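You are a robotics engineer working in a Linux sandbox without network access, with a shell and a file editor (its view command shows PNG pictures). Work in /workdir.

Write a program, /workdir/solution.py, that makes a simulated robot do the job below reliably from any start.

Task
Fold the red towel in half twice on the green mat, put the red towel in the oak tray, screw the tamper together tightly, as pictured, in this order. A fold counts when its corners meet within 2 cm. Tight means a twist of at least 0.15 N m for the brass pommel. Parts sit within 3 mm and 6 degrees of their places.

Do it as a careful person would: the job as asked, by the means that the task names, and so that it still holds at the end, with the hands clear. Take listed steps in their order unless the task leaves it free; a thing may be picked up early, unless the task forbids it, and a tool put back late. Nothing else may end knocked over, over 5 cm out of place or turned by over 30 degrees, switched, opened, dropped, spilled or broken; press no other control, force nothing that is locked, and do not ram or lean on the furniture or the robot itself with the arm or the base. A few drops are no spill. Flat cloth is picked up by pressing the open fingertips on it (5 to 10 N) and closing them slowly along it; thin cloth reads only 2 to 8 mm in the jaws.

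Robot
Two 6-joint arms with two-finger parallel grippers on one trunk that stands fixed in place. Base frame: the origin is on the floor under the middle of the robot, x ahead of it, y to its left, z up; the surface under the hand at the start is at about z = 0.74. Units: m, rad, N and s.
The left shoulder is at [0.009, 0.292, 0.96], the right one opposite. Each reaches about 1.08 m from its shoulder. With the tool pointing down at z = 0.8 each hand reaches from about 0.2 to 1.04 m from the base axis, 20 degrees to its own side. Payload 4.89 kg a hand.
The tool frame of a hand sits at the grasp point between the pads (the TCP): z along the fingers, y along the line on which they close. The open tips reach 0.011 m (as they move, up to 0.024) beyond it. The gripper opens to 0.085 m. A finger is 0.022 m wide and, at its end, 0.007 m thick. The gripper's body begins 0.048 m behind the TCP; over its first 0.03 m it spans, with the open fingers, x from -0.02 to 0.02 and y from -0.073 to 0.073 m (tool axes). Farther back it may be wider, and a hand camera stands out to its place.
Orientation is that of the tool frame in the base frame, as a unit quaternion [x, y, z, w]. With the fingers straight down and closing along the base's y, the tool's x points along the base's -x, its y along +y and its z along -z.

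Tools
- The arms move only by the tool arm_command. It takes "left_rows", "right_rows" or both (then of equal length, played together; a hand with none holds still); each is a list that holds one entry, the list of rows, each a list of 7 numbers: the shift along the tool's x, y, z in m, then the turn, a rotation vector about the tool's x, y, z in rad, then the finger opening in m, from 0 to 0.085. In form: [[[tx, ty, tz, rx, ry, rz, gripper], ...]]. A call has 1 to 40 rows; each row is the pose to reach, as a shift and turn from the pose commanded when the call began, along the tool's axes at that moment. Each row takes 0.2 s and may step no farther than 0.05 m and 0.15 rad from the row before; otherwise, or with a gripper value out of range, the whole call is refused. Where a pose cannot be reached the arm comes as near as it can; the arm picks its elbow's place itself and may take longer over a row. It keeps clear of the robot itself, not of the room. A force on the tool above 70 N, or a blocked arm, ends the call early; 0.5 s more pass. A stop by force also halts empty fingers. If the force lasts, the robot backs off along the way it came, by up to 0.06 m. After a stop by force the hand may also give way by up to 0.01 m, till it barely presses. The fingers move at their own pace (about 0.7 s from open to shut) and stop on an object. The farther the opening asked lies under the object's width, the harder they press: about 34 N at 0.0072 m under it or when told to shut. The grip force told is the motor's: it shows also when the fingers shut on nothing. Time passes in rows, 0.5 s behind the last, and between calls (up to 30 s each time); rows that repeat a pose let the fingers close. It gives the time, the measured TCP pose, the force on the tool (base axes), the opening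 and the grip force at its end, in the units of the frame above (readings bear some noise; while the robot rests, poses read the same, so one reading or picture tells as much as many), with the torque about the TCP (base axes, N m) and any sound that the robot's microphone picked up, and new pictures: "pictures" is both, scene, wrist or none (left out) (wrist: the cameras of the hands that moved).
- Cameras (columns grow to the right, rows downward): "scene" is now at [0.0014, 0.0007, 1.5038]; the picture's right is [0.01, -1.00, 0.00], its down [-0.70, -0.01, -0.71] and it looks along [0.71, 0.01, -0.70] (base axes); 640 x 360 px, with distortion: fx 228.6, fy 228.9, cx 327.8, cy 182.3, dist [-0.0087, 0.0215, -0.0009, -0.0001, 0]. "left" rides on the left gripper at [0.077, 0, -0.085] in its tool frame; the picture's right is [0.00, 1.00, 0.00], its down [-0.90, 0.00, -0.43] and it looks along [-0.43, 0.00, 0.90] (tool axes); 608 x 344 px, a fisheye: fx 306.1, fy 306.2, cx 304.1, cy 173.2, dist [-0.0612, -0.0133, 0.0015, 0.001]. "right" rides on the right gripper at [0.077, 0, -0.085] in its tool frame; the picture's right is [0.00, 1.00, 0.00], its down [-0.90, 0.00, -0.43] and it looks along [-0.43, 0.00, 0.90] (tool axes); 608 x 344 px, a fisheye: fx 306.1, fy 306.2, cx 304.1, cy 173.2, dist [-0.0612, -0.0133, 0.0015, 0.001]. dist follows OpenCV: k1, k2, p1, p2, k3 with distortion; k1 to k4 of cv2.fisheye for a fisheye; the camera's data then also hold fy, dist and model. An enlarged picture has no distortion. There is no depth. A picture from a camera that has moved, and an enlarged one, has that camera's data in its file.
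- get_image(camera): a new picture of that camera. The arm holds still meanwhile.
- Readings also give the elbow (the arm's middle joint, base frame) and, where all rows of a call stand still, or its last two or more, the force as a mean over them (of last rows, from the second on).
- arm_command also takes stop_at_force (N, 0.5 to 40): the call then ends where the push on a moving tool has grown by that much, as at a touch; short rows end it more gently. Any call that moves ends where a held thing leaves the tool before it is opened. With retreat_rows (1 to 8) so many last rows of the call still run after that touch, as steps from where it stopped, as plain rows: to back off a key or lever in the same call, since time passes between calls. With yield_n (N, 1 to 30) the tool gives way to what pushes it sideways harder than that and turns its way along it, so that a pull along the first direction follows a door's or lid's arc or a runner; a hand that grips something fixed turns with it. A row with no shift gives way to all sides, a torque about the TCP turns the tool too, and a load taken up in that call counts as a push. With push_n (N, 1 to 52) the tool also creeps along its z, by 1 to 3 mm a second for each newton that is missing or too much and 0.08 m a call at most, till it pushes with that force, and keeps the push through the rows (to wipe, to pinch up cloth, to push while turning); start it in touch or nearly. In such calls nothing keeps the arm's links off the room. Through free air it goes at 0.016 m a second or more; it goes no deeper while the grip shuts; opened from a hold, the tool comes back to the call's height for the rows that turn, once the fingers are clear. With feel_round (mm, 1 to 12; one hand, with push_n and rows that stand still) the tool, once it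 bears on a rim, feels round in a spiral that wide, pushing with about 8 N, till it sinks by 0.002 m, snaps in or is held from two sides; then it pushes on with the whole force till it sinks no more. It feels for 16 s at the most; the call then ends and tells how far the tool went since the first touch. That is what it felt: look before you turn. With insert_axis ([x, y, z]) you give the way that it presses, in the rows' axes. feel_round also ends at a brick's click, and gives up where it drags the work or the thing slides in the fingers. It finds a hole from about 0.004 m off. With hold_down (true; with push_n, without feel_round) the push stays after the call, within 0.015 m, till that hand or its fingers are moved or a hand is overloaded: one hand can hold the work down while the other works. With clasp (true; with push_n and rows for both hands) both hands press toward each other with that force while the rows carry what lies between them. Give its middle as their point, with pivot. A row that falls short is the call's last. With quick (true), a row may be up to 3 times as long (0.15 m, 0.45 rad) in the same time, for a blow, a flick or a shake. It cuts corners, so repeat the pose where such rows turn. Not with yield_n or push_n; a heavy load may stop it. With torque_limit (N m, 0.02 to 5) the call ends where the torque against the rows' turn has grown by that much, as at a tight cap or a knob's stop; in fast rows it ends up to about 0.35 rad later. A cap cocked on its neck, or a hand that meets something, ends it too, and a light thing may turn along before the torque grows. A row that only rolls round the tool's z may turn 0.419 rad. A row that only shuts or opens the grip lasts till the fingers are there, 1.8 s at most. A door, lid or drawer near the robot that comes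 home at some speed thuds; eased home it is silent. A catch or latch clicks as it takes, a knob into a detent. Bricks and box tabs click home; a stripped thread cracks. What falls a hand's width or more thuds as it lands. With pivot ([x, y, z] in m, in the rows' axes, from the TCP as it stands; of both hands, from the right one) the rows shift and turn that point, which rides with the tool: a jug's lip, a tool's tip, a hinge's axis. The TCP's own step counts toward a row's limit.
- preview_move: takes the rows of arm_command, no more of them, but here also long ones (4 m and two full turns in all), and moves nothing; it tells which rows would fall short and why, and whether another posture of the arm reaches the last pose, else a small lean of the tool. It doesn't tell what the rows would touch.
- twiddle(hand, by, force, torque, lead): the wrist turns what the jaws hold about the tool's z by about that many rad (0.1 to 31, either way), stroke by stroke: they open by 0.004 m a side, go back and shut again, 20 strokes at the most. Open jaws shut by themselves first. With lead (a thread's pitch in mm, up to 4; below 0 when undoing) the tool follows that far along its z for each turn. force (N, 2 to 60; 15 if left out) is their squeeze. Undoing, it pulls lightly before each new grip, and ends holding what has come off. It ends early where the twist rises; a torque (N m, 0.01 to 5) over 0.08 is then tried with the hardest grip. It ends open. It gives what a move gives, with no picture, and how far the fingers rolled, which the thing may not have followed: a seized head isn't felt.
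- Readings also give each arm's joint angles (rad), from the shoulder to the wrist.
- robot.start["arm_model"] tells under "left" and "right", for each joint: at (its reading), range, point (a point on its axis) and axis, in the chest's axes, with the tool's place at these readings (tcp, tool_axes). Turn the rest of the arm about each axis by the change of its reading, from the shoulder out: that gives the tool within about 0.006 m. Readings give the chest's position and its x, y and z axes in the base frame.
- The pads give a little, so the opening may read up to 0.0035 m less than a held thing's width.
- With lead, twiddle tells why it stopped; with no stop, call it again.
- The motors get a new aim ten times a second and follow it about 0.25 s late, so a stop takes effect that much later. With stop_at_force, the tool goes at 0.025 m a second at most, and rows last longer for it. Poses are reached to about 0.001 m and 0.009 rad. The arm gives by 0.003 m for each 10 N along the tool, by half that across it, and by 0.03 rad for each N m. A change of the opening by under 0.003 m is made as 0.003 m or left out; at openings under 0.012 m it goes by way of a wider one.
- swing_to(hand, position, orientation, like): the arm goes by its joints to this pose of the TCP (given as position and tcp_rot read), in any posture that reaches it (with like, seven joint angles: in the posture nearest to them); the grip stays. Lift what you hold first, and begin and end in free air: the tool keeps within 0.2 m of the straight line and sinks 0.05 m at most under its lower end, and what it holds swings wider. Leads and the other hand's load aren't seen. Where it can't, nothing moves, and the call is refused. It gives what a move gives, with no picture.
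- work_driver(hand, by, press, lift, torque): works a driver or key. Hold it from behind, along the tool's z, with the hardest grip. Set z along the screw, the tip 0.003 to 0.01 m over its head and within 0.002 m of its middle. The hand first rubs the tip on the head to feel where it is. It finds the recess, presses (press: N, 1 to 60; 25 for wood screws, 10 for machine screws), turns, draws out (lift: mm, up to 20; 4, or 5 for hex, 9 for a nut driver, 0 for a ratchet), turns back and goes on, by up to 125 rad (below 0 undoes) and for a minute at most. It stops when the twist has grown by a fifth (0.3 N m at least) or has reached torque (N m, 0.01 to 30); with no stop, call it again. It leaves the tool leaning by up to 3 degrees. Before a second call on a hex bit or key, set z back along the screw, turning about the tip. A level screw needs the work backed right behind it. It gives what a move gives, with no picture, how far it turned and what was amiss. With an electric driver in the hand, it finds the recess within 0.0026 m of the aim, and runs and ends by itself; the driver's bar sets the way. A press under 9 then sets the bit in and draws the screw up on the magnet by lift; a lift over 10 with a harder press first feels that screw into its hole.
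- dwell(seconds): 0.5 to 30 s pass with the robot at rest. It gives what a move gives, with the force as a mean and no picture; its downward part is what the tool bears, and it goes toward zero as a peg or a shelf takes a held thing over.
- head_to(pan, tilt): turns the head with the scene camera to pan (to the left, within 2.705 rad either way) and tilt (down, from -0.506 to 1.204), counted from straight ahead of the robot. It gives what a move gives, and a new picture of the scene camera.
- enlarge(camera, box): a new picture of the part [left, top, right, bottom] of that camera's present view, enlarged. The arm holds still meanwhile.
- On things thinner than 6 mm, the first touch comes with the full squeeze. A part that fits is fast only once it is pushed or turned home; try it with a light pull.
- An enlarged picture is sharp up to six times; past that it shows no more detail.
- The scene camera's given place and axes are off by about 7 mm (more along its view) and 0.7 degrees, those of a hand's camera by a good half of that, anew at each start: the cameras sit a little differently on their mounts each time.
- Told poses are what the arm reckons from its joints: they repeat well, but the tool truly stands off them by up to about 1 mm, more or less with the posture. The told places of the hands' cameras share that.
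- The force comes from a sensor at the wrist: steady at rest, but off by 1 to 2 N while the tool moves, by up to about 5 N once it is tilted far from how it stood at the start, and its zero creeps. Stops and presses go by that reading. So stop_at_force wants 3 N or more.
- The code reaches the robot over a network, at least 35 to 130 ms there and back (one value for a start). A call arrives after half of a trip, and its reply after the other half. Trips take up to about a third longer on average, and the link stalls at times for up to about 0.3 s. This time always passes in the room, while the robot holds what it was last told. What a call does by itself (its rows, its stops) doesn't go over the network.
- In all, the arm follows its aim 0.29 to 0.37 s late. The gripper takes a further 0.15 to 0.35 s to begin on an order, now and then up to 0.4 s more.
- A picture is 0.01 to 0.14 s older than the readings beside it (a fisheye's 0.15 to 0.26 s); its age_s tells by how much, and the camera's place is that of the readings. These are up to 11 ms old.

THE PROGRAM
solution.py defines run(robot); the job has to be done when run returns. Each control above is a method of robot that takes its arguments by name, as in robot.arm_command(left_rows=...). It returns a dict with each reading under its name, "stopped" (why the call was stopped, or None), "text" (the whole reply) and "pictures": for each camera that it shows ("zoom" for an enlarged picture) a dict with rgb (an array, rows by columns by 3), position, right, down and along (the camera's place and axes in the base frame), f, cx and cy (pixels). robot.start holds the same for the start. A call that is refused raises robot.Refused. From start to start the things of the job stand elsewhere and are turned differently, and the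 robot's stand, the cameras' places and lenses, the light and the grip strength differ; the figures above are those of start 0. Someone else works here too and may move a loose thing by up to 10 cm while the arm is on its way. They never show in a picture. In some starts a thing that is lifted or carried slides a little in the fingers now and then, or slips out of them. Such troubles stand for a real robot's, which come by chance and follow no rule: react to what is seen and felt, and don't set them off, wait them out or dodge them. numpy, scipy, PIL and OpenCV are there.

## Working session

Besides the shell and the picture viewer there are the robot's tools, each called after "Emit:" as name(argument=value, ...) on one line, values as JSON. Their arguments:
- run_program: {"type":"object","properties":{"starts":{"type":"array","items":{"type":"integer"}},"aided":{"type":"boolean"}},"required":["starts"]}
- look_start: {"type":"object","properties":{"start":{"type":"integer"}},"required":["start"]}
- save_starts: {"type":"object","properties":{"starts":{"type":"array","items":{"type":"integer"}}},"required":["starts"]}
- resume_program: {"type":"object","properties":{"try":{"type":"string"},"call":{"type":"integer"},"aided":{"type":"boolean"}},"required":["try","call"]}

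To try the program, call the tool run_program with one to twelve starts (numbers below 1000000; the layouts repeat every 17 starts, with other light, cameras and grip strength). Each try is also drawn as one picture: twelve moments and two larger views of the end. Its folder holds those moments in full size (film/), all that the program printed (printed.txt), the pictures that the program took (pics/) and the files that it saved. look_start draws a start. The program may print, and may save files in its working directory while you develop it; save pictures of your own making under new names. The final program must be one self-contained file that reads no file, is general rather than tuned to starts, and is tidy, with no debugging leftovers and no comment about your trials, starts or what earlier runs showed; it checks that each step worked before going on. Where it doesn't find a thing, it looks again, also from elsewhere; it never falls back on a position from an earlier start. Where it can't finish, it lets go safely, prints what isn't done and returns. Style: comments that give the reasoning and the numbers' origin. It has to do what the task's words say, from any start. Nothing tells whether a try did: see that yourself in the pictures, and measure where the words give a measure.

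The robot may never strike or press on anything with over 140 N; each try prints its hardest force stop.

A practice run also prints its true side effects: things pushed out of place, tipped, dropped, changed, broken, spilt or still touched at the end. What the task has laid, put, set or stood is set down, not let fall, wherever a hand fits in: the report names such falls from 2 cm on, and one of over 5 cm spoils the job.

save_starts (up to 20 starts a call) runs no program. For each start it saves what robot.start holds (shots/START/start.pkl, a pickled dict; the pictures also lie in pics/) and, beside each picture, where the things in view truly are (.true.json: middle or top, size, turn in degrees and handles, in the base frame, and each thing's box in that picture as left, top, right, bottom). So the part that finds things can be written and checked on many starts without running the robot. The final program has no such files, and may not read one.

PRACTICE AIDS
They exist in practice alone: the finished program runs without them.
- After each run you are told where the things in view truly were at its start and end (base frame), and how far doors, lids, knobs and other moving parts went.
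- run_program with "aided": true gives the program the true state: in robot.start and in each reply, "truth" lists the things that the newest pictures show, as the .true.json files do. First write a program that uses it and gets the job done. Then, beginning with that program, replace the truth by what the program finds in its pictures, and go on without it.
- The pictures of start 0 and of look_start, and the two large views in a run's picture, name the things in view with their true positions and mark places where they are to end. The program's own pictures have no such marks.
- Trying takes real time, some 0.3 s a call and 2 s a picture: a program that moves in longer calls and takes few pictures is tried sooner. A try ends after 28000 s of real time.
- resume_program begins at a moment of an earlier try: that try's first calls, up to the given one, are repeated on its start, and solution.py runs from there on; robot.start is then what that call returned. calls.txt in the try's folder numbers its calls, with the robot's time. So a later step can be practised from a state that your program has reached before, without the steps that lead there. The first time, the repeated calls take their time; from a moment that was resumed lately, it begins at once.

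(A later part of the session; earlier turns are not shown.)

```bash
cd /workdir/dev; cat e_look.py z_run.py exp17.txt x_common.txt t_lib.txt; cat ../build.sh; cat stages.py corners.py
```

```text
# ---------------------------------------------------------------------------- seeing the towel

LONG, SHORT = 0.357, 0.247      # the towel's sides, measured on the mat
STRIPES = 0.04                  # their spacing
FIRST_STRIPE = (0.02, 0.005)    # from a short and from a long hem, give or take 4 mm
NEAR, FAR = -1, 1


def mat_tint(rgb):
    green = is_green(rgb)
    return [np.median(c[green]) if green.any() else -0.2 for c in chroma(rgb)]


def tints(rgb, reference=None):
    """Chroma less the mat's own. The towel's red then reads (1.1, 0.05), its cream stripes and the
    white table about (0.3, 0.15), the oak (0.57, -0.26)."""
    return np.array(chroma(rgb)) - np.reshape(mat_tint(rgb if reference is None else reference), (2, 1, 1))


class Tip:
    """A place on the towel's outline; `corner` (0 to 1) is how much it looks like one of its own corners."""

    def __init__(self, xy, inward, corner=0.0):
        self.xy, self.inward, self.corner = xy, inward, corner


class Top:
    """The towel as one picture shows it, redrawn from straight above at 1 mm a cell."""

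    def __init__(self, view, mat, across=0.0, tray=None):
        self.mat, self.plan = mat, Plan(mat.point(0, across), mat.half + [0.08, 0.14], TRAY_FLOOR + 0.008 if tray else MAT + 0.002)
        self.rgb = view.sample(self.plan.points)
        red, blue = tints(self.rgb)
        self.cream = np.clip(1 - (red - 0.3) / 0.7, 0, 1)
        contrast = (tray or mat).depth(self.plan.xy) > 0.003        # on the white table a cream hem does not show
        cloth = blue > -0.05 if tray else red > 0.2
        body = largest(morph(morph((red > 0.7) & (blue > -0.15), cv2.MORPH_OPEN, 1), cv2.MORPH_CLOSE, 9))   # bridges the stripes
        hems = cloth & contrast & morph(body, cv2.MORPH_DILATE, 12)
        self.mask = ndimage.binary_fill_holes(largest(morph(hems | (body & (cloth | ~contrast)), cv2.MORPH_OPEN, 2)))
        self.share = self.mask.sum() * self.plan.res ** 2 / (LONG * SHORT)      # of the open towel's area
        self.shows_towel = self.share > 0.04

    def cells(self, image, xy):
        col_row = self.plan.to_cell(xy)
        return ndimage.map_coordinates(image.astype(np.float32), [col_row[..., 1], col_row[..., 0]], order=1)

    def outline(self):
        """Points 1 mm apart, counterclockwise."""
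        if not self.shows_towel:
            raise Mishap("the towel is not where it was")
        contours = cv2.findContours(self.mask.astype(np.uint8), cv2.RETR_EXTERNAL, cv2.CHAIN_APPROX_NONE)[0]
        xy = ndimage.gaussian_filter1d(self.plan.to_xy(contours[0][:, 0]), 1.5, axis=0, mode="wrap")
        arc = np.r_[0, np.cumsum(np.linalg.norm(np.diff(xy, axis=0), axis=1))]
        return np.stack([np.interp(np.arange(0, arc[-1], 0.001), arc, c) for c in xy.T], -1)

    def weave(self):
        """The stripes' direction at each cell as exp(4i * angle), times their contrast."""
        smooth = cv2.GaussianBlur(self.cream, (0, 0), 1.5)
        slope = -cv2.Sobel(smooth, cv2.CV_32F, 0, 1) - 1j * cv2.Sobel(smooth, cv2.CV_32F, 1, 0)
        return slope ** 4 / (np.abs(slope) ** 2 + 1e-9) * morph(self.mask, cv2.MORPH_ERODE, 4)

    def along_weave(self, xy, way):
        """How well the stripes at these points run along and across `way`: about 0.6 on smooth cloth if they do."""
        weave = self.cells(self.weave.real, xy) + 1j * self.cells(self.weave.imag, xy)
        return (weave * np.exp(-4j * heading(way))).real.sum() / (np.abs(weave).sum() + 1e-6)

    def hem_between(self, p, q):
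        """0 to 1: whether a band of cloth lies beside the line pq with its stripes along that line."""
        along = unit(q - p)
        line = p + np.arange(0, np.linalg.norm(q - p), 0.002)[:, None, None] * along
        bands = [line + side * np.arange(0.006, 0.045, 0.002)[:, None] * [-along[1], along[0]] for side in (-1, 1)]
        return np.clip(max(self.along_weave(band, along) * self.cells(self.mask, band).mean() for band in bands) / 0.5, 0, 1)

    def tips(self):
        """Where the outline turns outward by 40 degrees or more within 15 mm either way. On a towel
        that lies nearly open 25 degrees will do, since a curled corner looks round."""
        xy, least = self.outline, 0.7 if self.share < 0.9 else 0.45
        ahead, behind = np.roll(xy, -15, 0) - xy, np.roll(xy, 15, 0) - xy
        turn = wrap(np.arctan2(*ahead.T[::-1]) - np.arctan2(*-behind.T[::-1]))
        peaks = np.flatnonzero((turn == ndimage.maximum_filter1d(turn, 31, mode="wrap")) & (turn > least))
        return [self.tip(np.roll(xy, -k, 0)) for k in peaks]

    def tip(self, outline):
        """The tip at the outline's first point. A corner has two hems at a right angle, both along the stripes."""
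        hems = np.array([unit(outline[k * 30] - outline[k * 5]) for k in (1, -1)])
        patch = outline[0] + np.stack(np.meshgrid(*[np.arange(0, 0.04, 0.002)] * 2), -1) @ hems
        fit = np.mean([self.along_weave(patch, hem) for hem in hems]) - 0.5 * abs(hems[0] @ hems[1])
        return Tip(outline[0], unit(outline[20] + outline[-20] - 2 * outline[0]), np.clip(fit / 0.4 + 0.3, 0, 1))

    def edge_near(self, xy):
        """The nearest tip, else the nearest outline, or None. A raised tip is seen up to 3 cm off."""
        for points in ([tip.xy for tip in self.tips()], self.outline):
            nearest = min(points, key=lambda point: np.linalg.norm(point - xy), default=np.inf)
            if np.linalg.norm(nearest - xy) < 0.032:
                return nearest
        return None


class Sheet:
    """A four-cornered silhouette. Corners are keyed by (NEAR or FAR, hand), and lie where straight lines
    through the outline, 3 to 10 cm from the corner, meet; `blunt` is how far the cloth stays short of them."""

    def __init__(self, top):
        self.top, self.box, self.corners, self.blunt = top, Rectangle.around(top.outline), {}, {}
        on_mat = top.mat.depth(top.outline) > 0.006
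        for key in itertools.product((NEAR, FAR), HANDS):
            signs = np.array([key[0], SIDE[key[1]]])
            inside, lines = self.box.half - self.box.local(top.outline) * signs, []
            for axis in (0, 1):
                near = (np.abs(inside[:, 1 - axis] - 0.065) < 0.035) & (inside[:, axis] < 0.04)
                hem = inside[near & on_mat if (near & on_mat).sum() > 30 else near]
                lines.append(np.polyfit(hem[:, 1 - axis], hem[:, axis], 1) if len(hem) > 20 else np.zeros(2))
            slopes = np.clip([line[0] for line in lines], -0.5, 0.5)
            meet = np.linalg.solve([[1, -slopes[0]], [-slopes[1], 1]], [line[1] for line in lines])
            self.corners[key] = self.box.point(*((self.box.half - meet) * signs))
            self.blunt[key] = np.linalg.norm(top.outline - self.corners[key], axis=1).min()
        self.depths = np.array([np.linalg.norm(self.corners[FAR, h] - self.corners[NEAR, h]) for h in HANDS])
        self.widths = np.array([np.linalg.norm(self.corners[end, "left"] - self.corners[end, "right"]) for end in (NEAR, FAR)])
        LOG('  sheet', round(top.share, 3), 'box', (self.box.half * 2000).astype(int), round(self.box.yaw, 2), 'd', (self.depths * 1000).astype(int), 'w', (self.widths * 1000).astype(int), *[x for k in self.corners for x in ((self.corners[k] * 1000).astype(int), int(self.blunt[k] * 1000))])

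    def measures(self, depth, width, within):
        return max(*np.abs(self.depths - depth), *np.abs(self.widths - width)) < within

    def top_layer_off(self):
        """How far the top layer's near left corner lies from the silhouette's, by the phase of its stripes."""
        inward = np.array([[1], [-1]]) * self.box.axes
        patch = np.stack(np.meshgrid(*[np.arange(0.02, 0.1, 0.001)] * 2), -1).reshape(-1, 2) @ inward
        cream, normals, offsets = self.top.cells(self.top.cream, self.corners[NEAR, "left"] + patch), [], []
        for way, first in zip(inward, FIRST_STRIPE):
            fan = bearing(heading(way) + np.arange(-0.3, 0.3, 0.01)).T
            waves = np.exp(2j * np.pi * fan @ patch.T / STRIPES) @ (cream - cream.mean())
            best = np.abs(waves).argmax()
            normals.append(fan[best])
            offsets.append(wrap(np.angle(waves[best]) / (2 * np.pi) * STRIPES - first, STRIPES))
        LOG('  top layer', np.linalg.solve(normals, offsets) * 1000)
        return np.linalg.norm(np.linalg.solve(normals, offsets))

    def tip(self, end, hand):
        return Tip(self.corners[end, hand], -unit(np.array([end, SIDE[hand]]) @ self.box.axes), 1.0)


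def look_down(cell, along=-0.06, across=0.0):
    """From 0.33 m a hand's camera sees a mat's area short of the fingertips; the other hand stands aside."""
    arms, mat = cell.arms, cell.mat
    hand = "left" if across >= 0 else "right"
    other = OTHER[hand]
    arms.arrive({hand: arms.pose(hand, at(mat.point(along, across + SIDE[hand] * 0.02), MAT + 0.33), 0, 0.085),
                 other: arms.pose(other, at(mat.point(-0.06, SIDE[other] * 0.3), MAT + 0.22), 0, 0.04)}, settle=1)
    top = Top(cell.view(hand), mat, across)
    KEEP(cell, top)
    return top


# ---------------------------------------------------------------------------- seeing the tray

TRAY = np.array([0.114, 0.086])     # half its outer sides, measured in pictures; its walls are 6 mm thick
TRAY_FLOOR, TRAY_RIM = TABLE + 0.006, TABLE + 0.028


def fit_tray(view, near, reach):
    """The tray's rim within `reach` of that place, or None: oak along its inside and none along its outside.
    That holds with the towel or a finger before part of it, and not for the wooden floor."""
    plan = Plan(near, reach + np.array([0.15, 0.15]), TRAY_RIM, 0.002)
    red, blue = tints(view.sample(plan.points), view.rgb)
    oak = ((red > 0.38) & (blue < -0.08)).astype(np.float32)
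    offsets, fits = Plan(np.zeros(2), np.array([0.16, 0.16]), 0, plan.res).xy, []
    for yaw in np.arange(-0.6, 0.6, 0.015):
        depth = Rectangle((0, 0), TRAY, yaw).depth(offsets)
        bands = np.clip(depth / plan.res, -1, 1) * (np.abs(depth) < 0.01)
        score = cv2.filter2D(oak, -1, (bands / bands.clip(0).sum()).astype(np.float32), borderType=cv2.BORDER_CONSTANT)
        score[np.abs(plan.xy - near).max(-1) > reach] = 0
        fits.append((score.max(), yaw, plan.xy.reshape(-1, 2)[score.argmax()]))
    score, yaw, centre = max(fits, key=lambda fit: fit[0])
    LOG('  tray', score, centre, np.degrees(yaw), 'true', _TRUTH.get('towel tray', {}).get('top'), _TRUTH.get('towel tray', {}).get('yaw')); SAVE('tray', view.rgb)
    return Rectangle(centre, TRAY, yaw) if score > 0.5 else None


def find_tray(cell):
    """Looks over the table to the left of the mat, and last straight down on what it has found."""
    arms, places = cell.arms, [cell.mat.point(*place) for place in ((0, 0.33), (0.1, 0.42), (-0.05, 0.45), (0, 0.15))]
    for place in places:
        for _ in range(2):
            arms.arrive({"left": arms.pose("left", at(place - [0.03, 0], MAT + 0.27), 0, 0.085)}, settle=1)
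            tray = fit_tray(cell.view("left"), place, 0.14)
            if tray is None:
                break
            if np.linalg.norm(tray.centre - place) < 0.06:
                return tray
            place = tray.centre
    raise Trouble("the oak tray is not to be seen")


# ---------------------------------------------------------------------------- the job

def let_go_safely(cell):
    """A hand that holds something goes straight down till it touches, at most to the table, before it opens."""
    arms = cell.arms
    for hand in HANDS:
        if holds(arms, hand):
            arms.go(hand, arms.pos[hand] - (fingertips(arms, hand)[2] - MAT - 0.005) * UP, step=0.005, stop_at_force=5)
        arms.go(hand, gap=min(arms.width(hand) + 0.025, 0.085), settle=2)
        arms.go(hand, at(arms.pos[hand], max(arms.pos[hand][2], MAT + 0.2)))


def run(robot):
    cell = Cell(robot)
    undone = ["the towel is not folded and in the tray", "the tamper is not screwed together"]
    try:
        cell.survey()
        fold_towel(cell)
        undone.pop(0)
        Tamper(cell).build()
        LOG('DONE', cell.arms.reply['clock'])
        print("Done: the towel lies folded in the tray, and the tamper is tight.")
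    except (Trouble, robot.Refused) as trouble:
        LOG('TROUBLE', trouble)
        with contextlib.suppress(robot.Refused):
            let_go_safely(cell)
        print(f"Not finished, because {trouble}: {' and '.join(undone)}.")
def run(robot):
    global CAP
    CAP=480
    cell=Cell(robot); TW(cell.arms,'start'); cell.survey()
    try: fold_towel(cell); LOG('DONE')
    except Trouble as t: LOG('TROUBLE',t)
import os
def claim():
    for i in range(1000):
        try:
            os.mkdir(f'/workdir/dev/claims/{i}'); return i
        except FileExistsError: pass
        except Exception as e:
            LOG('claim failed',e); return 0
def resumed(robot,run):
    cell=Cell(robot); cell.mat=Rectangle(run[0],[0.15,0.215],run[1]); cell.front=-0.176
    cell.mount={'left':np.array(run[2])/1000,'right':np.array(run[3][:6])/1000,'head':np.array(run[3][6:] or [0]*6)/1000}
    return cell
R7_3=([0.746,-0.096],-0.002,[-5.555, -2.473, 0.869, 0.195, 1.807, -1.929],[3.814, 2.517, -5.103, -3.939, -2.375, 1.584])
def zoom(cell,p,tag):
    c=View(cell.robot.get_image(camera='scene')['pictures']['scene']).pixels(p)
    SAVE(tag,cell.robot.enlarge(camera='scene',box=[int(c[0]-40),int(c[1]-25),int(c[0]+40),int(c[1]+25)])['pictures']['zoom']['rgb'])
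def pat(cell,hand,xy,push=5):
    arms=cell.arms; p,R,_=tip_pose(arms,hand,at(xy,MAT+0.004),0)
    arms.follow({hand:(p+0.04*UP,R,0)},{hand:(p,R,0)},settle=1)
    arms.play({hand:[(p,R,0)]*4},push_n=push); TW(arms,'pat')
    arms.go(hand,p+0.04*UP,settle=3); TW(arms,'patted')
def from_log(robot,run):
    import re
    L=open(f'/workdir/runs/{run}/log.txt').read(); f=lambda key:[float(x) for x in re.findall(r'-?\d+\.?\d*(?:e-?\d+)?',re.search('^'+key+r' (.*?)( true.*)?$',L,re.M).group(1))]
    m,k=f('mat'),f('mount')
    return resumed(robot,(m[:2],m[4],k[:6],k[6:]))
def wzoom(cell,hand,p,r,tag):
    c=cell.view(hand).pixels(p)
    SAVE(tag,cell.robot.enlarge(camera=hand,box=[int(max(0,c[0]-r*1.5)),int(max(0,c[1]-r)),int(min(607,c[0]+r*1.5)),int(min(343,c[1]+r))])['pictures']['zoom']['rgb'])
def side(cell,p,yaw,tag,hand='left',r=70):
    arms=cell.arms; rot=pitched(yaw,0.75,0); q=at(p-0.11*bearing(yaw),MAT+0.045)
    arms.follow({hand:(q+0.08*UP,rot,0.085)},{hand:(q,rot,0.085)},settle=2); wzoom(cell,hand,at(p,MAT),r,tag); arms.go(hand,q+0.1*UP)
TN={DISC:'tamping disc',COLLAR:'blue levelling collar',GRIP:'walnut tamper grip',POMMEL:'brass pommel'}
def ST(arms,tag,*parts):
    if not arms.reply.get('pictures'): arms.go('right',pictures='wrist')
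    r=arms.reply; TRUE(r,'x'); P=np.array(r['right_position']); seen={t['name'] for t in r.get('truth',[])}
    LOG(f"[{r['clock']:.0f}s/{_time.time()-_T0:.0f}]",tag,np.round(P*1000).astype(int).tolist(),'w',round(arms.width('right')*1000,1),'Fz',round(arms.force('right')[2],1),'Tz',r['right_torque'][2],
        *[x for p in parts for t in [_TRUTH.get(TN[p])] if t for x in (p.name[-6:]+('' if TN[p] in seen else '(old)'),np.round((np.array(t['centre'])-P)*1000).astype(int).tolist(),int(t['yaw']),'tilt',t['tilt'])],'STOP '+str(r['stopped'])[:120] if r['stopped'] and 'as much as was asked' not in r['stopped'] else '')
def dump(cell):
    arms=cell.arms; t=TRUE(arms.reply,'red towel'); p=np.array(t['centre']); tr=cell.mat.point(0,0.335)
    arms.arrive({'left':arms.pose('left',at(p,0.9),np.pi/2*-1,0.085),'right':arms.pose('right',at(cell.mat.point(-0.1,-0.3),1.0),0,0.085)},pictures='wrist')
    p=np.array(TRUE(arms.reply,'red towel')['centre'])
    arms.go('left',*arms.pose('left',at(p,0.9),-np.pi/2,0.085)); arms.go('left',*arms.pose('left',at(p,0.77),-np.pi/2,0.085)); arms.go('left',gap=0,settle=4)
    arms.follow({'left':arms.pose('left',at(p,1.0),-np.pi/2,0)},{'left':arms.pose('left',at(tr,1.0),0,0)},{'left':arms.pose('left',at(tr,0.82),0,0)})
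    arms.go('left',gap=0.06,settle=3); arms.go('left',*arms.pose('left',at(tr-[0.05,0],1.0),0,0.085),settle=1,pictures='wrist')
    LOG('towel',TRUE(arms.reply,'red towel')['centre'])
_K=[0]
def RECORD(cell,views,tag):
    TRUE(cell.arms.reply,'x'); _K[0]+=1
    with open(f'v{_K[0]:03d}_{tag}.txt','w') as f: f.write(repr(dict(mat=[cell.mat.centre.tolist(),cell.mat.half.tolist(),float(cell.mat.yaw)],truth={p.name:_TRUTH.get(n) for p,n in TN.items()},leaflet=_TRUTH.get('leaflet'),
        views=[dict(position=v.origin.tolist(),right=v.axes[0].tolist(),down=v.axes[1].tolist(),along=v.axes[2].tolist(),f=float(v.focal[0]),fy=float(v.focal[1]),cx=float(v.centre[0]),cy=float(v.centre[1]),dist=v.dist.tolist(),model='fisheye') for v in views])))
    for i,v in enumerate(views): cv2.imwrite(f'v{_K[0]:03d}_{tag}_{i}.png',v.rgb[...,::-1])
def SEEN(cell,views,tag,sights):
    if not sights: return
    p=sights[0].part; RECORD(cell,views,p.name[-4:].strip()+'_'+tag); t=_TRUTH.get(TN[p])
    LOG('  ',tag,p.name[-6:],*[('U' if s.upright else 'L' if s.lying else 'I')+f"{s.score:.2f} e{np.linalg.norm(s.point[:2]-t['centre'][:2])*1000 if t else -1:.0f}" for s in sights[:3]],'tilt',t and t['tilt'])
#!/bin/bash
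cd /workdir/dev; cat a_head.py dbg.py [b-y]_*.py ${1:-z_run.py} > ../solution.py; python3 -m py_compile ../solution.py
import sys,re,ast,numpy as np
C=lambda l: np.array(ast.literal_eval(re.search(r'\[\[.*?\]\]',l).group(0)),float)
A={}
for d in sys.argv[1:]:
    L=open(d+'/log.txt').read().split('\n')
    for i,l in enumerate(L):
        if re.match(r'\[\d+s\] over \[',l):
            j=max(k for k in range(i) if re.match(r'\[\d+s\] look',L[k])); S=C(L[j])
            sh=np.array(re.findall(r'\[(-?\d+), (-?\d+)\] (\d+)',L[j+1])[-4:],float)
            left=np.argsort(-S[:,1])[:2]; right=np.argsort(-S[:,1])[2:]
            f=lambda v:'%3d,%3d'%(v[0],v[1])
            out=[('seenL',S[left].mean(0)[:2]-sh[0,:2]),('seenR',S[right].mean(0)[:2]-sh[1,:2]),('drag',(C(l)-S)[left].mean(0))]
            n={}
            for m in L[i:]:
                g=re.match(r'\[\d+s\] (\w+( tray)?) \[',m)
                if 'MISHAP' in m: break
                if g:
                    t=g.group(1); n[t]=n.get(t,0)+1; t+=str(n[t])
                    if t in('over1','free1','ironed1','clamped1','laid1','shut1','laid2','free2','END1'): P=C(m); out.append((t,P[right].mean(0)-P[left].mean(0)))
            print(d[5:].ljust(13),' | '.join(f(v) for t,v in out))
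            for t,v in out: A.setdefault(t,[]).append(v[:2])
print(' '*13,' | '.join(t.ljust(7) for t in A)); print('mean'.ljust(13),' | '.join('%3.0f,%3.0f'%tuple(np.mean(v,0)) for v in A.values())); print('std'.ljust(13),' | '.join('%3.0f,%3.0f'%tuple(np.std(v,0)) for v in A.values()))
import re,sys,ast,numpy as np,itertools
names=['NL','NR','FL','FR']
def md(C,k): return int(max(np.linalg.norm((a-b)[:k]) for a,b in itertools.combinations(C,2)))
for d in sys.argv[1:]:
    L=open(d+'/log.txt').read().split('\n'); st=None
    for l in L:
        m=re.match(r'\[\d+s\] ([a-zA-Z ]+) (\[\[.*?\]\])',l)
        if m: tag,C=m[1],np.array(ast.literal_eval(m[2]))
        if m2:=re.match(r'\s+sheet .* (\[.*?\]) (\d+) (\[.*?\]) (\d+) (\[.*?\]) (\d+) (\[.*?\]) (\d+)$',l):
            sheet=[(np.array(ast.literal_eval(m2[2*k+1])),int(m2[2*k+2])) for k in range(4)]
            if st: st['looks'].append(C[st['ids']])
        if 'ridges' in l:
            ids=[int(np.linalg.norm(C[:,:2]-p,axis=1).argmin()) for p,_ in sheet]
            st=dict(ids=ids,looks=[],txt=' '.join(f"{n}{'*' if i%2 else ' '}b{b:<2d}z{C[i,2]-743:<2d}" for n,i,(p,b) in zip(names,ids,sheet)))
        if st and (l.startswith('MISHAP') or (m and tag=='END')):
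            out=''
            for k,S in enumerate(st['looks'][:4]):
                if k==0: out+=f" | f1 N{int(np.linalg.norm((S[0]-S[1])[:2])):2d} F{int(np.linalg.norm((S[2]-S[3])[:2])):2d}"
                else:
                    off=np.linalg.norm(S[:,:2]-np.median(S[:,:2],0),axis=1).astype(int)
                    out+=f" | {md(S,2):2d}/{md(S,3):2d} o{off.tolist()} z{(S[:,2]-S[:,2].min()).tolist()}".replace(', ',',')
            print(f"{d[5:].replace('start',''):8s}",st['txt'],out,'' if l[0]=='[' else l[-16:]); st=None
```

```bash
cd /workdir; for r in 164 172 163; do echo "== $r"; grep -n "" runs/074_start$r/log.txt | awk -F: '/ridges/{p=1} p' | cut -c1-170 | grep -v "free\b.*True\|pitch\|twist" | head -42; done
```

```text
== 164
72:  ridges [(-0.02, 0.28), (-0.02, 0.21)]
73:[246s] pinched [[912,119,743],[893,-212,755],[654,-195,743],[672,125,745]] 0.93 [240,240,332,321,406,403] w 1.1 2.3 
75:[252s] taut [[644,80,803],[680,67,805],[657,-163,804],[663,-153,800]] 0.07 [234,231,38,12,243,221] w 1.1 2.3 STOP stopped in row 4 (right hand): the force on the tool 
76:[257s] on mat [[679,81,749],[674,74,743],[681,-170,749],[673,-156,747]] 0.49 [237,244,10,16,251,230] w 1.1 2.3 
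77:  lengths [0.16, 0.16]
78:[264s] laid [[603,80,736],[605,71,727],[606,-171,740],[599,-157,742]] 0.49 [237,242,13,16,251,229] w 1.1 2.3 
79:[270s] look [[604,79,736],[605,71,727],[606,-171,740],[599,-157,741]] 0.51 [236,242,12,16,250,229] w 85.1 40.3 
80:  sheet 0.503 box [181, 254] 0.0 d [176, 182] w [250, 247] [602, 80] 10 [596, -170] 14 [778, 79] 1 [779, -168] 0
82:[280s] clamped [[603,78,736],[605,69,727],[609,-168,750],[602,-157,762]] 0.51 [236,238,13,18,246,229] w 85.1 2.3 
83:  far -3.137 0.0
84:[293s] pinched [[607,76,741],[605,68,732],[613,-168,753],[603,-157,762]] 0.46 [234,237,12,17,244,227] w 2.3 2.3 
87:[300s] over [[606,76,738],[605,65,729],[616,76,765],[601,59,767]] 0.24 [34,39,14,23,29,39] w 2.3 2.3 
88:[301s] open [[606,76,738],[605,65,729],[626,79,762],[607,59,772]] 0.25 [38,42,14,29,31,43] w 22.4 21.7 
89:[304s] free [[606,76,738],[605,65,729],[623,79,747],[600,62,747]] 0.25 [18,29,14,29,19,19] w 22.4 21.7 
90:[318s] ironed [[606,76,738],[605,65,729],[615,78,747],[599,63,744]] 0.25 [16,24,14,22,13,16] w 65.4 21.7 
91:[322s] look [[606,76,738],[605,65,729],[615,78,747],[599,63,744]] 0.25 [16,24,14,22,13,16] w 85.1 40.3 
92:  sheet 0.241 box [183, 125] 0.05 d [180, 173] w [125, 126] [598, 77] 14 [604, -48] 11 [779, 84] 9 [777, -42] 1
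93:  top layer [8.707, 6.563]
94:  tray 0.7960000038146973 [0.854, 0.285] -2.578 true [0.856, 0.287, 0.746] -92.0
96:[336s] clamped [[606,74,758],[601,60,747],[615,74,767],[602,62,770]] 0.25 [17,28,18,18,13,23] w 4.2 40.3 
97:[337s] raised [[606,74,774],[602,61,763],[616,74,782],[602,62,785]] 0.25 [17,27,17,19,13,22] w 4.2 40.3 
98:[345s] laid [[684,74,772],[676,43,766],[700,74,778],[687,62,785]] 0.24 [18,41,33,19,17,29] w 4.2 40.3 
99:[347s] open [[683,74,770],[678,42,765],[698,76,775],[687,63,785]] 0.24 [19,41,33,20,16,30] w 25.1 40.3 
100:[349s] shut [[686,74,774],[676,42,765],[698,74,776],[685,63,784]] 0.23 [15,40,35,19,12,30] w 4.2 40.3 
101:[354s] over tray [[925,328,996],[910,308,988],[938,327,995],[927,316,1006]] 0.08 [16,35,26,19,13,26] w 4.2 40.3 
102:  tray 0.6240000128746033 [0.862, 0.287] -1.719 true [0.856, 0.287, 0.746] -92.0
103:[359s] laid [[773,347,777],[763,315,770],[787,346,780],[774,335,789]] 0.24 [17,40,34,19,14,30] w 4.2 40.3 
104:[361s] open [[771,346,773],[765,315,770],[786,349,778],[775,336,789]] 0.24 [19,41,32,20,16,30] w 25.1 40.3 
105:[363s] free [[766,348,762],[759,317,752],[776,348,768],[759,337,771]] 0.25 [16,39,33,20,12,28] w 25.1 40.3 
106:  tray 0.8019999861717224 [0.854, 0.287] -2.578 true [0.856, 0.287, 0.746] -92.0
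107:[366s] look [[766,348,762],[759,317,752],[776,348,768],[759,337,771]] 0.25 [16,39,33,20,12,28] w 85.1 40.3 
108:  sheet 0.243 box [182, 129] -0.08 d [166, 169] w [125, 124] [758, 350] 12 [760, 224] 2 [923, 338] 0 [929, 214] 3
109:  room 0.016 0.71 0.0
110:[379s] ironed [[762,350,747],[755,314,747],[770,350,756],[754,339,755]] 0.25 [16,40,37,19,12,26] w 65.7 40.3 
111:  tray 0.7870000004768372 [0.854, 0.287] -2.578 true [0.855, 0.287, 0.746] -92.0
112:[381s] look [[762,350,747],[755,314,747],[770,350,756],[754,339,755]] 0.25 [16,40,37,19,12,26] w 85.1 40.3 
113:  sheet 0.247 box [182, 139] -0.04 d [168, 168] w [124, 124] [756, 347] 3 [760, 223] 0 [925, 340] 0 [928, 216] 3
114:[381s] END [[762,350,747],[755,314,747],[770,350,756],[754,339,755]] 0.25 [16,40,37,19,12,26] w 85.1 40.3 
115:DONE
== 172
63:  ridges [(0.05, 0.35), (0.05, 0.28)]
64:[227s] pinched [[934,180,746],[941,-162,764],[706,-171,743],[700,144,743]] 0.94 [237,236,343,315,419,390] w 0.0 2.9 
65:[241s] pinched [[942,164,745],[941,-149,765],[708,-171,743],[700,144,743]] 0.92 [243,235,314,315,409,380] w 2.0 2.9 
67:[247s] taut [[693,136,803],[727,119,813],[704,-111,809],[710,-94,812]] 0.08 [231,231,39,18,247,214] w 1.5 2.9 STOP stopped in row 3 (left hand): the force on the tool 
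68:[252s] on mat [[723,137,748],[726,128,745],[732,-117,746],[734,-102,745]] 0.5 [239,245,10,15,254,230] w 1.5 2.9 
69:  lengths [0.158, 0.162]
70:[259s] laid [[644,129,727],[655,118,718],[661,-123,741],[662,-108,740]] 0.49 [238,242,18,15,253,227] w 1.5 2.9 
71:[265s] look [[646,129,725],[657,118,717],[661,-123,741],[662,-108,740]] 0.5 [238,242,17,15,253,227] w 85.1 40.0 
72:  sheet 0.497 box [181, 256] 0.04 d [169, 182] w [254, 249] [651, 128] 4 [649, -126] 16 [821, 137] 1 [831, -111] 0
74:[275s] clamped [[646,126,722],[664,113,714],[668,-122,752],[668,-101,753]] 0.49 [230,238,24,21,251,218] w 85.1 2.4 
75:  far 0.044 0.07
76:[285s] pinched [[648,122,738],[653,113,723],[669,-122,752],[669,-101,753]] 0.47 [224,237,18,21,245,217] w 3.3 2.4 
79:[292s] over [[644,124,738],[652,109,722],[668,126,758],[666,101,758]] 0.24 [38,43,23,25,31,39] w 3.3 2.4 
80:[294s] open [[646,124,732],[655,110,719],[665,124,757],[664,98,763]] 0.25 [44,42,21,27,31,46] w 22.0 22.4 
81:[297s] free [[646,124,731],[655,110,719],[661,123,742],[653,99,751]] 0.25 [33,27,21,27,19,34] w 22.0 22.4 
82:[308s] ironed [[646,124,731],[655,110,719],[660,120,742],[650,98,749]] 0.26 [32,26,21,25,18,33] w 65.1 22.4 
83:[311s] look [[646,124,731],[655,110,719],[660,120,742],[650,98,749]] 0.26 [32,26,21,25,18,33] w 85.1 40.5 
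84:  sheet 0.245 box [188, 126] 0.1 d [182, 177] w [116, 120] [640, 109] 10 [648, -6] 12 [820, 136] 6 [824, 15] 0
85:  top layer [6.1, 16.648]
86:  tray 0.8309999704360962 [0.814, 0.347] -2.578 true [0.814, 0.347, 0.746] -93.0
88:[324s] clamped [[644,123,757],[649,98,735],[658,118,760],[657,103,770]] 0.25 [27,33,34,18,15,36] w 3.5 40.5 
89:[326s] raised [[645,123,773],[648,97,749],[657,120,776],[657,103,785]] 0.25 [26,37,36,19,13,38] w 3.5 40.5 
90:[331s] drawn out [[648,125,716],[669,109,712],[647,116,729],[641,102,730]] 0.25 [28,29,27,15,16,34] w 24.9 40.5 
92:[338s] clamped [[671,115,742],[670,112,741],[642,108,761],[652,87,738]] 0.25 [34,35,3,33,35,31] w 4.8 40.5 
93:[340s] raised [[672,109,744],[678,110,741],[641,108,775],[652,87,752]] 0.25 [31,50,7,33,44,36] w 4.8 40.5 
94:[348s] laid [[763,108,743],[775,109,743],[732,109,784],[732,86,757]] 0.23 [41,59,12,35,51,51] w 4.4 40.5 
95:[349s] open [[763,107,743],[775,109,743],[735,105,759],[737,90,752]] 0.23 [32,43,12,17,32,43] w 25.5 40.5 
96:[351s] shut [[758,106,743],[774,109,743],[723,110,777],[736,90,750]] 0.24 [28,61,16,36,49,43] w 4.8 40.5 
97:[357s] over tray [[878,363,955],[888,373,950],[864,376,1004],[868,354,977]] 0.09 [26,59,15,35,53,39] w 4.8 40.5 
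98:  tray 0.6639999747276306 [0.816, 0.345] -1.719 true [0.814, 0.347, 0.746] -93.0
99:[361s] laid [[758,389,747],[773,394,747],[723,393,779],[736,373,754]] 0.23 [28,59,16,35,48,43] w 4.8 40.5 
100:[363s] open [[760,392,747],[775,394,747],[731,393,775],[736,375,760]] 0.23 [32,52,15,24,40,45] w 24.9 40.5 
101:[365s] free [[717,404,747],[774,394,747],[720,390,754],[715,382,758]] 0.26 [25,55,58,10,16,61] w 24.9 40.5 
102:  tray 0.8379999995231628 [0.814, 0.347] -2.578 true [0.814, 0.347, 0.746] -93.0
103:[368s] look [[717,404,747],[774,394,747],[720,390,754],[715,382,758]] 0.26 [25,55,58,10,16,61] w 85.1 40.5 
104:  sheet 0.254 box [184, 135] 0.08 d [170, 178] w [123, 128] [715, 401] 6 [711, 278] 5 [885, 415] 5 [888, 286] 1
105:  room 0.016 0.868 0.0
106:[380s] ironed [[717,407,747],[776,394,747],[711,398,755],[710,389,756]] 0.26 [21,66,60,9,13,67] w 64.9 40.5 
107:  tray 0.8230000138282776 [0.814, 0.347] -2.578 true [0.814, 0.347, 0.746] -93.0
108:[382s] look [[717,407,747],[776,394,747],[711,398,755],[710,389,756]] 0.26 [21,66,60,9,13,67] w 84.7 40.5 
109:  sheet 0.258 box [186, 135] 0.08 d [173, 180] w [121, 127] [714, 402] 3 [710, 281] 3 [887, 415] 5 [891, 287] 1
110:[382s] END [[717,407,747],[776,394,747],[711,398,755],[710,389,756]] 0.26 [21,66,60,9,13,67] w 84.7 40.5 
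== 163
70:  ridges [(-0.05, 0.28), (-0.05, 0.21)]
71:[248s] pinched [[713,195,743],[703,-126,751],[943,-139,752],[951,174,746]] 0.93 [239,240,321,313,406,389] w 2.0 2.7 
73:[254s] taut [[705,-112,804],[706,-104,806],[734,128,807],[688,122,812]] 0.07 [235,234,8,47,242,227] w 1.7 2.7 STOP stopped in row 4 (left hand): the force on the tool 
74:[259s] on mat [[720,-113,752],[726,-107,743],[729,137,743],[729,124,749]] 0.48 [237,244,12,14,250,231] w 2.0 2.7 
75:  lengths [0.164, 0.164]
76:[266s] laid [[650,-117,741],[655,-108,733],[658,133,727],[651,119,742]] 0.48 [236,241,13,22,251,227] w 2.0 2.7 
77:[272s] look [[650,-117,740],[655,-108,733],[658,133,727],[651,119,741]] 0.51 [236,241,12,21,250,227] w 84.7 39.4 
78:  sheet 0.507 box [182, 256] 0.02 d [178, 182] w [253, 253] [646, 134] 17 [645, -118] 4 [824, 133] 0 [828, -120] 3
80:[282s] clamped [[651,-113,762],[653,-108,759],[657,132,727],[651,119,742]] 0.5 [233,242,6,21,248,228] w 84.7 2.4 
81:  far 0.016 0.07
82:[293s] pinched [[651,-113,762],[653,-108,759],[660,130,729],[656,117,744]] 0.49 [231,240,6,20,245,226] w 2.0 2.4 
85:[300s] over [[647,123,763],[657,123,771],[660,132,729],[657,125,746]] 0.26 [20,43,13,19,37,25] w 2.0 2.4 
86:[302s] open [[649,124,765],[657,123,767],[659,132,728],[657,125,744]] 0.26 [22,40,8,18,39,23] w 22.1 22.4 
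87:[304s] free [[645,124,752],[650,123,753],[660,132,728],[658,127,739]] 0.26 [19,28,5,12,29,17] w 22.1 22.4 
88:[316s] ironed [[644,126,749],[647,123,751],[660,132,727],[659,127,737]] 0.26 [19,29,5,11,28,19] w 65.6 22.4 
89:[319s] look [[644,126,749],[647,123,751],[660,132,727],[659,127,737]] 0.26 [19,29,5,11,28,19] w 85.3 40.5 
90:  sheet 0.259 box [187, 129] -0.03 d [187, 174] w [119, 129] [645, 129] 3 [646, 10] 2 [832, 134] 6 [820, 6] 0
91:  top layer [-4.283, -4.997]
92:  tray 0.9340000152587891 [0.827, 0.325] 0.0 true [0.828, 0.324, 0.746] -89.0
94:[333s] clamped [[650,127,767],[653,121,773],[652,129,742],[656,125,748]] 0.26 [20,32,9,8,25,25] w 3.7 40.5 
95:[335s] raised [[650,127,780],[653,121,787],[652,127,755],[656,125,762]] 0.25 [19,33,10,8,25,25] w 3.7 40.5 
96:[340s] drawn out [[636,126,732],[637,121,735],[660,132,719],[653,126,727]] 0.26 [18,30,6,12,28,19] w 24.8 40.5 
98:[349s] clamped [[639,124,765],[641,122,771],[665,124,729],[649,119,748]] 0.25 [20,48,7,25,44,25] w 5.1 40.5 
99:[350s] raised [[639,124,780],[641,122,786],[665,122,743],[649,119,763]] 0.25 [20,49,7,26,45,25] w 5.1 40.5 
100:[358s] laid [[734,123,786],[739,121,790],[731,102,743],[736,119,768]] 0.23 [19,51,7,31,48,22] w 5.1 40.5 
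101:[360s] open [[733,122,783],[737,121,788],[734,102,743],[738,117,768]] 0.23 [17,49,6,29,45,20] w 25.2 40.5 
102:[362s] shut [[735,123,787],[741,120,791],[733,106,743],[737,120,769]] 0.23 [18,51,8,30,47,22] w 4.8 40.5 
103:[367s] over tray [[891,364,1012],[897,361,1014],[887,362,964],[887,361,994]] 0.09 [19,51,7,30,48,22] w 4.8 40.5 
104:  tray 0.6840000152587891 [0.829, 0.325] 0.0 true [0.828, 0.324, 0.746] -89.0
105:[372s] laid [[746,376,790],[752,373,793],[753,373,747],[748,372,773]] 0.23 [18,46,7,26,44,20] w 4.8 40.5 
106:[373s] open [[745,375,787],[749,374,791],[750,367,747],[748,369,773]] 0.23 [16,45,6,26,41,19] w 24.8 40.5 
107:[376s] free [[734,380,771],[737,377,776],[745,383,747],[741,375,758]] 0.25 [16,31,7,14,27,19] w 24.8 40.5 
108:  tray 0.9290000200271606 [0.827, 0.325] 0.0 true [0.828, 0.324, 0.746] -89.0
109:[379s] look [[734,380,771],[737,377,776],[745,383,747],[741,375,758]] 0.25 [16,31,7,14,27,19] w 85.3 40.5 
110:  sheet 0.249 box [184, 138] -0.04 d [170, 179] w [121, 120] [735, 391] 10 [726, 270] 0 [904, 367] 2 [904, 247] 4
111:  room 0.019 0.742 0.0
112:[392s] ironed [[720,402,748],[674,393,889],[725,389,747],[728,392,747]] 0.16 [13,151,149,4,14,152] w 65.3 40.5 
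113:  tray 0.7160000205039978 [0.827, 0.325] 0.0 true [0.828, 0.324, 0.746] -89.0
114:[394s] look [[720,402,747],[673,444,744],[732,384,757],[733,397,747]] 0.24 [14,85,63,16,24,76] w 85.3 40.5 
115:  sheet 0.188 box [120, 194] 0.03 d [134, 93] w [204, 130] [684, 463] 28 [697, 259] 14 [783, 372] 7 [789, 242] 12
116:MISHAP the towel does not lie folded in the tray
117:[400s] look [[720,402,747],[673,444,744],[732,384,757],[733,397,747]] 0.24 [14,85,63,16,24,76] w 85.3 40.5 
```

```bash
cd /workdir; cat > dev/flops.py <<'E'
import re,sys,ast,numpy as np
for d in sys.argv[1:]:
    L=open(d+'/log.txt').read().split('\n'); ids=None; out=None
    for l in L:
        m=re.match(r'\[\d+s\] ([a-zA-Z ]+) (\[\[.*?\]\]).* w ([\d.]+) ',l)
        if m: tag,C,w=m[1],np.array(ast.literal_eval(m[2])),m[3]
        if m2:=re.match(r'\s+sheet .* (\[.*?\]) (\d+) (\[.*?\]) (\d+) (\[.*?\]) (\d+) (\[.*?\]) (\d+)$',l):
            sheet=[(np.array(ast.literal_eval(m2[2*k+1])),int(m2[2*k+2])) for k in range(4)]
        if 'ridges' in l:
            ids=[int(np.linalg.norm(C[:,:2]-p,axis=1).argmin()) for p,_ in sheet]; b=sheet[3][1]; out=None; taut=None
        if ids and m and tag=='taut' and taut is None: S=C[ids]; taut=(abs(S[2,0]-S[3,0]),abs(S[0,0]-S[1,0]))
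        rel=lambda: '%3d,%3d,%3d'%tuple(C[ids[3]]-C[ids[2]])
        if ids and 'top layer' in l: out=f"{d[5:].replace('start',''):8s}{'*' if ids[3]%2 else ' '}b{b:<2d} t{taut[0]:2d},{taut[1]:2d} z{C[ids[3],2]-743:3d} {rel()}"
        if out and m and tag in('raised','laid','END'): out+=f" |{tag[0]}{w if tag=='raised' else ''} {rel()}"
        if out and (l.startswith('MISHAP') or (m and tag=='END')):
            if '|' in out: print(out, 'X' if l[0]=='M' else '')
            out=None; ids=None
E
python3 dev/flops.py runs/06[0-9]_* runs/074_* 2>&1 | tail -70
```

```text
067_132  b4  t29, 3 z  4   4, -3, -6 |E   4, -3, -6 
067_133 *b6  t36, 5 z  4   0,  3, -5 |E   0,  3, -5 
067_136 *b6  t31, 0 z  5  -2, -7,  0 |E  -2, -7,  0 
067_141 *b6  t26, 5 z  7   5,  2, -2 |E   5,  2, -2 
067_143  b0  t24, 4 z  6  -2, -4, -4 |E  -2, -4, -4 
067_145 *b4  t32, 8 z  4   0, -4,-11 |E   0, -4,-11 
067_147  b1  t49,10 z  4   5,  7,  0 |E   5,  7,  0 
069_138  b0  t54, 0 z-10  -1, -3,-13 |r3.8  -5, -3, -7 |r3.8  -4, -5,-14 |r3.5  -2,-10,-24 X
069_148 *b1  t27,15 z  4  31,-62, -1 |E  31,-62, -1 
069_150 *b19 t42, 0 z-18   7, -3,-13 |r4.0   5,-17,-21 |l  30,-51, -2 |l  19,-61, -4 X
069_151 *b2  t29, 1 z  4   4,  4, -8 |E   4,  4, -8 
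069_153 *b1  t56, 5 z  4   0,-10, -3 |E   0,-10, -3 
069_154  b1  t24,13 z  4   7,  3, -9 |E   7,  3, -9 
069_158 *b8  t28, 4 z  4  -1, -3, -7 |E  -1, -3, -7 
069_159 *b9  t15, 6 z  4  13,  5,  0 |E  13,  5,  0 
074_160 *b3  t37,21 z-14  13,  1, -5 |r3.9   9, -1,-18 |l   3,  0,-21 |l   3, -2,-22 |E  10,  4,  0 
074_161 *b5  t37, 6 z-18   6, -5,-19 |r4.1  -3, -9,-10 |l  -5,-30, -8 |l  -5,-15,-12 |E   0, -5, -6 
074_163  b3  t46, 1 z-16   1,  5,-10 |r3.7  -4,  2, -7 |r5.1  16,  3,-20 |l  -5,-17,-25 |l   5,  1,-26 X
074_164 *b6  t36, 6 z-14  -1,-11, -9 |r4.2  -4,-13,-11 |l  -8,-31, -6 |l -10,-32, -7 |E  -7,-36,  0 
074_165 *b3  t47,20 z-18   5, -1, -7 |r3.5   0, -8,-10 |r5.5  18,  2,  1 |l  15, -2,-10 |l  17,  0, -8 |E  -2, -1, -1 
074_166  b1  t51, 1 z-14   7,  9,-24 |r3.9   3,  1,-16 |l  -2, -1,-20 |l  -1, -2,-17 |E   6,  4, -8 
074_167  b3  t24, 3 z-16   4,  8,-11 |r4.0  -3,  1,-14 |l   6,  6, -2 |l  -7,  0,-15 |E   2,  3, -1 
074_169  b2  t40, 7 z -7   2, 11, -7 |r4.0   2,  7,-14 |l  -1,  5,-16 |l   7, 10,-12 |E   6,  8, -4 
074_171  b6  t36, 7 z-10   3,  1,-12 |r3.9  -3, -5,-19 |l -10,-24,-16 |l -10, -1,-16 |E   2,  2, -9 
074_172 *b5  t34, 6 z-24   9,-14,-12 |r3.5   3,-26,-24 |r4.8   6,  1, -3 |l  12,  1,  0 |l  15,  5,  0 |E  59,-13,  0 
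```

```bash
cd /workdir; sed -i "s/if ids and 'top layer' in l: out/if ids and out is None and l.startswith('  tray') and taut: out/" dev/flops.py; python3 dev/flops.py $(ls -d runs/0[4-7][0-9]_* | while read d; do [ -f $d/log.txt ] && grep -q "raised" $d/log.txt && grep -q ridges $d/log.txt && echo $d; done) 2>&1 | grep "|r" | tail -70
```

```text
064_0    b1  t37, 5 z -2   2,  6, -4 |r3.9   3,  4, -6 |l  11,  4, -8 |l   7,  5,-12 |E  12,  6, -2 
064_11   b1  t44, 2 z-10   5,  5,-10 |r4.5  -1,  4, -6 |l -10,-13,-13 |l  -6,  3, -8 X
064_11   b5  t21,15 z -7   1,  6,-10 |r4.5  -3,  0,-10 |l  -5,  1, -8 |l  -6,  3,-10 |E  -2,  3, -9 
064_3   *b2  t33, 1 z -6   3, -1, -5 |r4.1   3, -4, -7 |l   1, -3, -7 |l  -1, -3,-12 |E   2, -1, -5 
064_6   *b9  t20, 7 z -4   7, -2, -2 |r4.0   8,  0, -5 |l   6,  0, -8 |l   8,  1, -9 |E   5, -1, -2 
064_7    b8  t27, 5 z -5  -1,  2, -2 |r4.4   1,  2, -1 |l  -1,  0, -2 |l   1,  1, -2 |E  -5,  0, -7 
065_12   b3  t20, 6 z -5  -5, 10, -2 |r4.4 -10,  2,  1 |l  -9,  2,  4 |l  -6,  3,  3 |E  -4,  5, -6 
065_14   b5  t25, 9 z -3  -4,  3,-15 |r4.0  -5, -2,-10 |l -13,-20,-14 |l  -7, -3, -7 |E  -3, -1, -7 
065_15   b3  t16, 4 z -7  -2,  6, -5 |r4.4   2,  2, -4 |l   1,  4, -3 |l   0,  3, -4 |E  -1,  5, -2 
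065_22   b4  t28, 4 z-11   2,  4,-14 |r4.4  -4, -7,-20 |l  -2,  2, -6 |l -11,  2,-16 |E   1,  2, -9 
065_24   b5  t22, 2 z -2  -4, 11, -3 |r4.3  -3, 10, -3 |l  -8,  8, -6 |l  -1, 12, -4 |E  -2,  8,  1 
065_26   b5  t28, 2 z -4  -8,  6, -5 |r3.6 -18,  0, -5 |r4.0 -16,  4, -6 |l -16,  2, -1 |l -14, -1, -3 |E  -9,  0, -8 
065_27  *b0  t10, 8 z -3  10, 14, -3 |r4.0   8, 10,-10 |l   3, 10,-16 |l   5, 11,-15 |E  10, 13, -4 
066_120  b4  t45, 3 z  0   5,  3, -4 |r4.0   3, -2,-10 |l  -6,-11,-18 |l  -4, -5,-15 |E   8,  0, -6 
066_121 *b2  t44, 4 z-13   2, -6,-13 |r4.0   1,-16,-20 |l  -6,-22,-24 |l  -8,-21,-24 |E  -2, -5, -2 
066_122 *b1  t25, 4 z -4  -1, -1, -1 |r3.9   1, -7,-11 |l   7,-45,-17 |l   2,-15,-17 |E   1,  0, -2 
066_123 *b5  t36, 1 z-15   5, -8,-10 |r4.1   0,-12,-12 |l  -6,-12,-13 |l  -6,-12,-13 |E  -2, -4, -5 
066_124  b4  t48, 0 z-14   6,  0, -8 |r4.0   2, -5,-16 |l  -3,-50,-19 |l  -5, -5,-11 |E   2, -2, -4 
066_125 *b0  t38, 6 z -7   4,  0,  0 |r4.1   7, -3, -6 |l   5, -3,-10 |l   1, -5,-12 |E   2, -3, -2 
066_127 *b1  t46, 6 z-10  -1,  2, -6 |r4.0   1,-15,-20 |l  -4,-17,-27 |l  -8,-12,-25 |E   0, -1, -3 
066_131  b5  t40, 7 z -4   0,  7,-18 |r3.9  -7, -1,-19 |l -19,-11,-24 |l -18, -4,-22 |E   3,  0,-11 
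067_132  b4  t29, 3 z -9   1,  0,-13 |r4.5  -2, -5,-16 |l  -3, -3, -8 |l  -2, -5, -8 |E   4, -3, -6 
067_133 *b6  t36, 5 z -9   2,  3, -8 |r3.9  -3, -1,-16 |l -11, -3,-16 |l -10, -4,-17 |E   0,  3, -5 
067_136 *b6  t31, 0 z-10  -5, -7, -2 |r3.9  -1,-11, -3 |l  -1, -9,  0 |l  -3,-11, -1 |E  -2, -7,  0 
067_141 *b6  t26, 5 z  0   6,  6,  0 |r4.0   6,  1,-13 |l   5,  3,-14 |l   0,  2,-15 |E   5,  2, -2 
067_143  b0  t24, 4 z -2   2,  8, -3 |r4.0   2,  5, -2 |l   1,  3, -6 |l  -1,  2,-10 |E  -2, -4, -4 
067_145 *b4  t32, 8 z-12  10, -9,-14 |r4.0   4,-13,-16 |l  -2,-14,-19 |l  -1,-15,-19 |E   0, -4,-11 
067_147  b1  t49,10 z-15   0,  9,-10 |r4.0  -3,  2,-10 |l   0,-23,  7 |l  -3, -4,-14 |E   5,  7,  0 
069_138  b0  t54, 0 z-10  -1, -3,-13 |r3.8  -5, -3, -7 |r3.8  -4, -5,-14 |r3.5  -2,-10,-24 X
069_138  b6  t17,20 z -8   3,  8,-10 |r3.5   2,  3,-11 |r3.5   7,  0,-15 |r4.6   9, -8, -8 |l  16,  4, -9 |l  28,  9, -5 X
069_148 *b1  t27,15 z-10   1,  0,-10 |r3.9   1, -8,-12 |l  17,-50,-15 |l  21,-53,-13 |E  31,-62, -1 
069_150 *b19 t42, 0 z-18   7, -3,-13 |r4.0   5,-17,-21 |l  30,-51, -2 |l  19,-61, -4 X
069_151 *b2  t29, 1 z-14  10,  5,-14 |r4.1   2, -1,-17 |l   0,-25,-30 |l  -3, -3,-20 |E   4,  4, -8 
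069_153 *b1  t56, 5 z -4   4, -8, -1 |r3.9   6,-18,-23 |l  -1,-20,-27 |l  -3,-20,-25 |E   0,-10, -3 
069_154  b1  t24,13 z -8   4,  9,-15 |r4.0  -2,  1,-21 |l -14,-36,-29 |l -12, -4,-27 |E   7,  3, -9 
069_158 *b8  t28, 4 z -8   5,  2,-12 |r4.0   3, -9,-15 |l   9,-43,-23 |l   1,-12,-17 |E  -1, -3, -7 
069_159 *b9  t15, 6 z -4  12,  4, -1 |r3.6  13,  0,-10 |r3.6  14,  1, -5 |r5.6  -1,  8,  4 |l  12,  6,  0 |l  20,  4,  0 |E  13,  5,  0 
074_160 *b3  t37,21 z-14  13,  1, -5 |r3.9   9, -1,-18 |l   3,  0,-21 |l   3, -2,-22 |E  10,  4,  0 
074_161 *b5  t37, 6 z-18   6, -5,-19 |r4.1  -3, -9,-10 |l  -5,-30, -8 |l  -5,-15,-12 |E   0, -5, -6 
074_163  b3  t46, 1 z-16   1,  5,-10 |r3.7  -4,  2, -7 |r5.1  16,  3,-20 |l  -5,-17,-25 |l   5,  1,-26 X
074_164 *b6  t36, 6 z-14  -1,-11, -9 |r4.2  -4,-13,-11 |l  -8,-31, -6 |l -10,-32, -7 |E  -7,-36,  0 
074_165 *b3  t47,20 z-18   5, -1, -7 |r3.5   0, -8,-10 |r5.5  18,  2,  1 |l  15, -2,-10 |l  17,  0, -8 |E  -2, -1, -1 
074_166  b1  t51, 1 z-14   7,  9,-24 |r3.9   3,  1,-16 |l  -2, -1,-20 |l  -1, -2,-17 |E   6,  4, -8 
074_167  b3  t24, 3 z-16   4,  8,-11 |r4.0  -3,  1,-14 |l   6,  6, -2 |l  -7,  0,-15 |E   2,  3, -1 
074_169  b2  t40, 7 z -7   2, 11, -7 |r4.0   2,  7,-14 |l  -1,  5,-16 |l   7, 10,-12 |E   6,  8, -4 
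074_171  b6  t36, 7 z-10   3,  1,-12 |r3.9  -3, -5,-19 |l -10,-24,-16 |l -10, -1,-16 |E   2,  2, -9 
074_172 *b5  t34, 6 z-24   9,-14,-12 |r3.5   3,-26,-24 |r4.8   6,  1, -3 |l  12,  1,  0 |l  15,  5,  0 |E  59,-13,  0 
```

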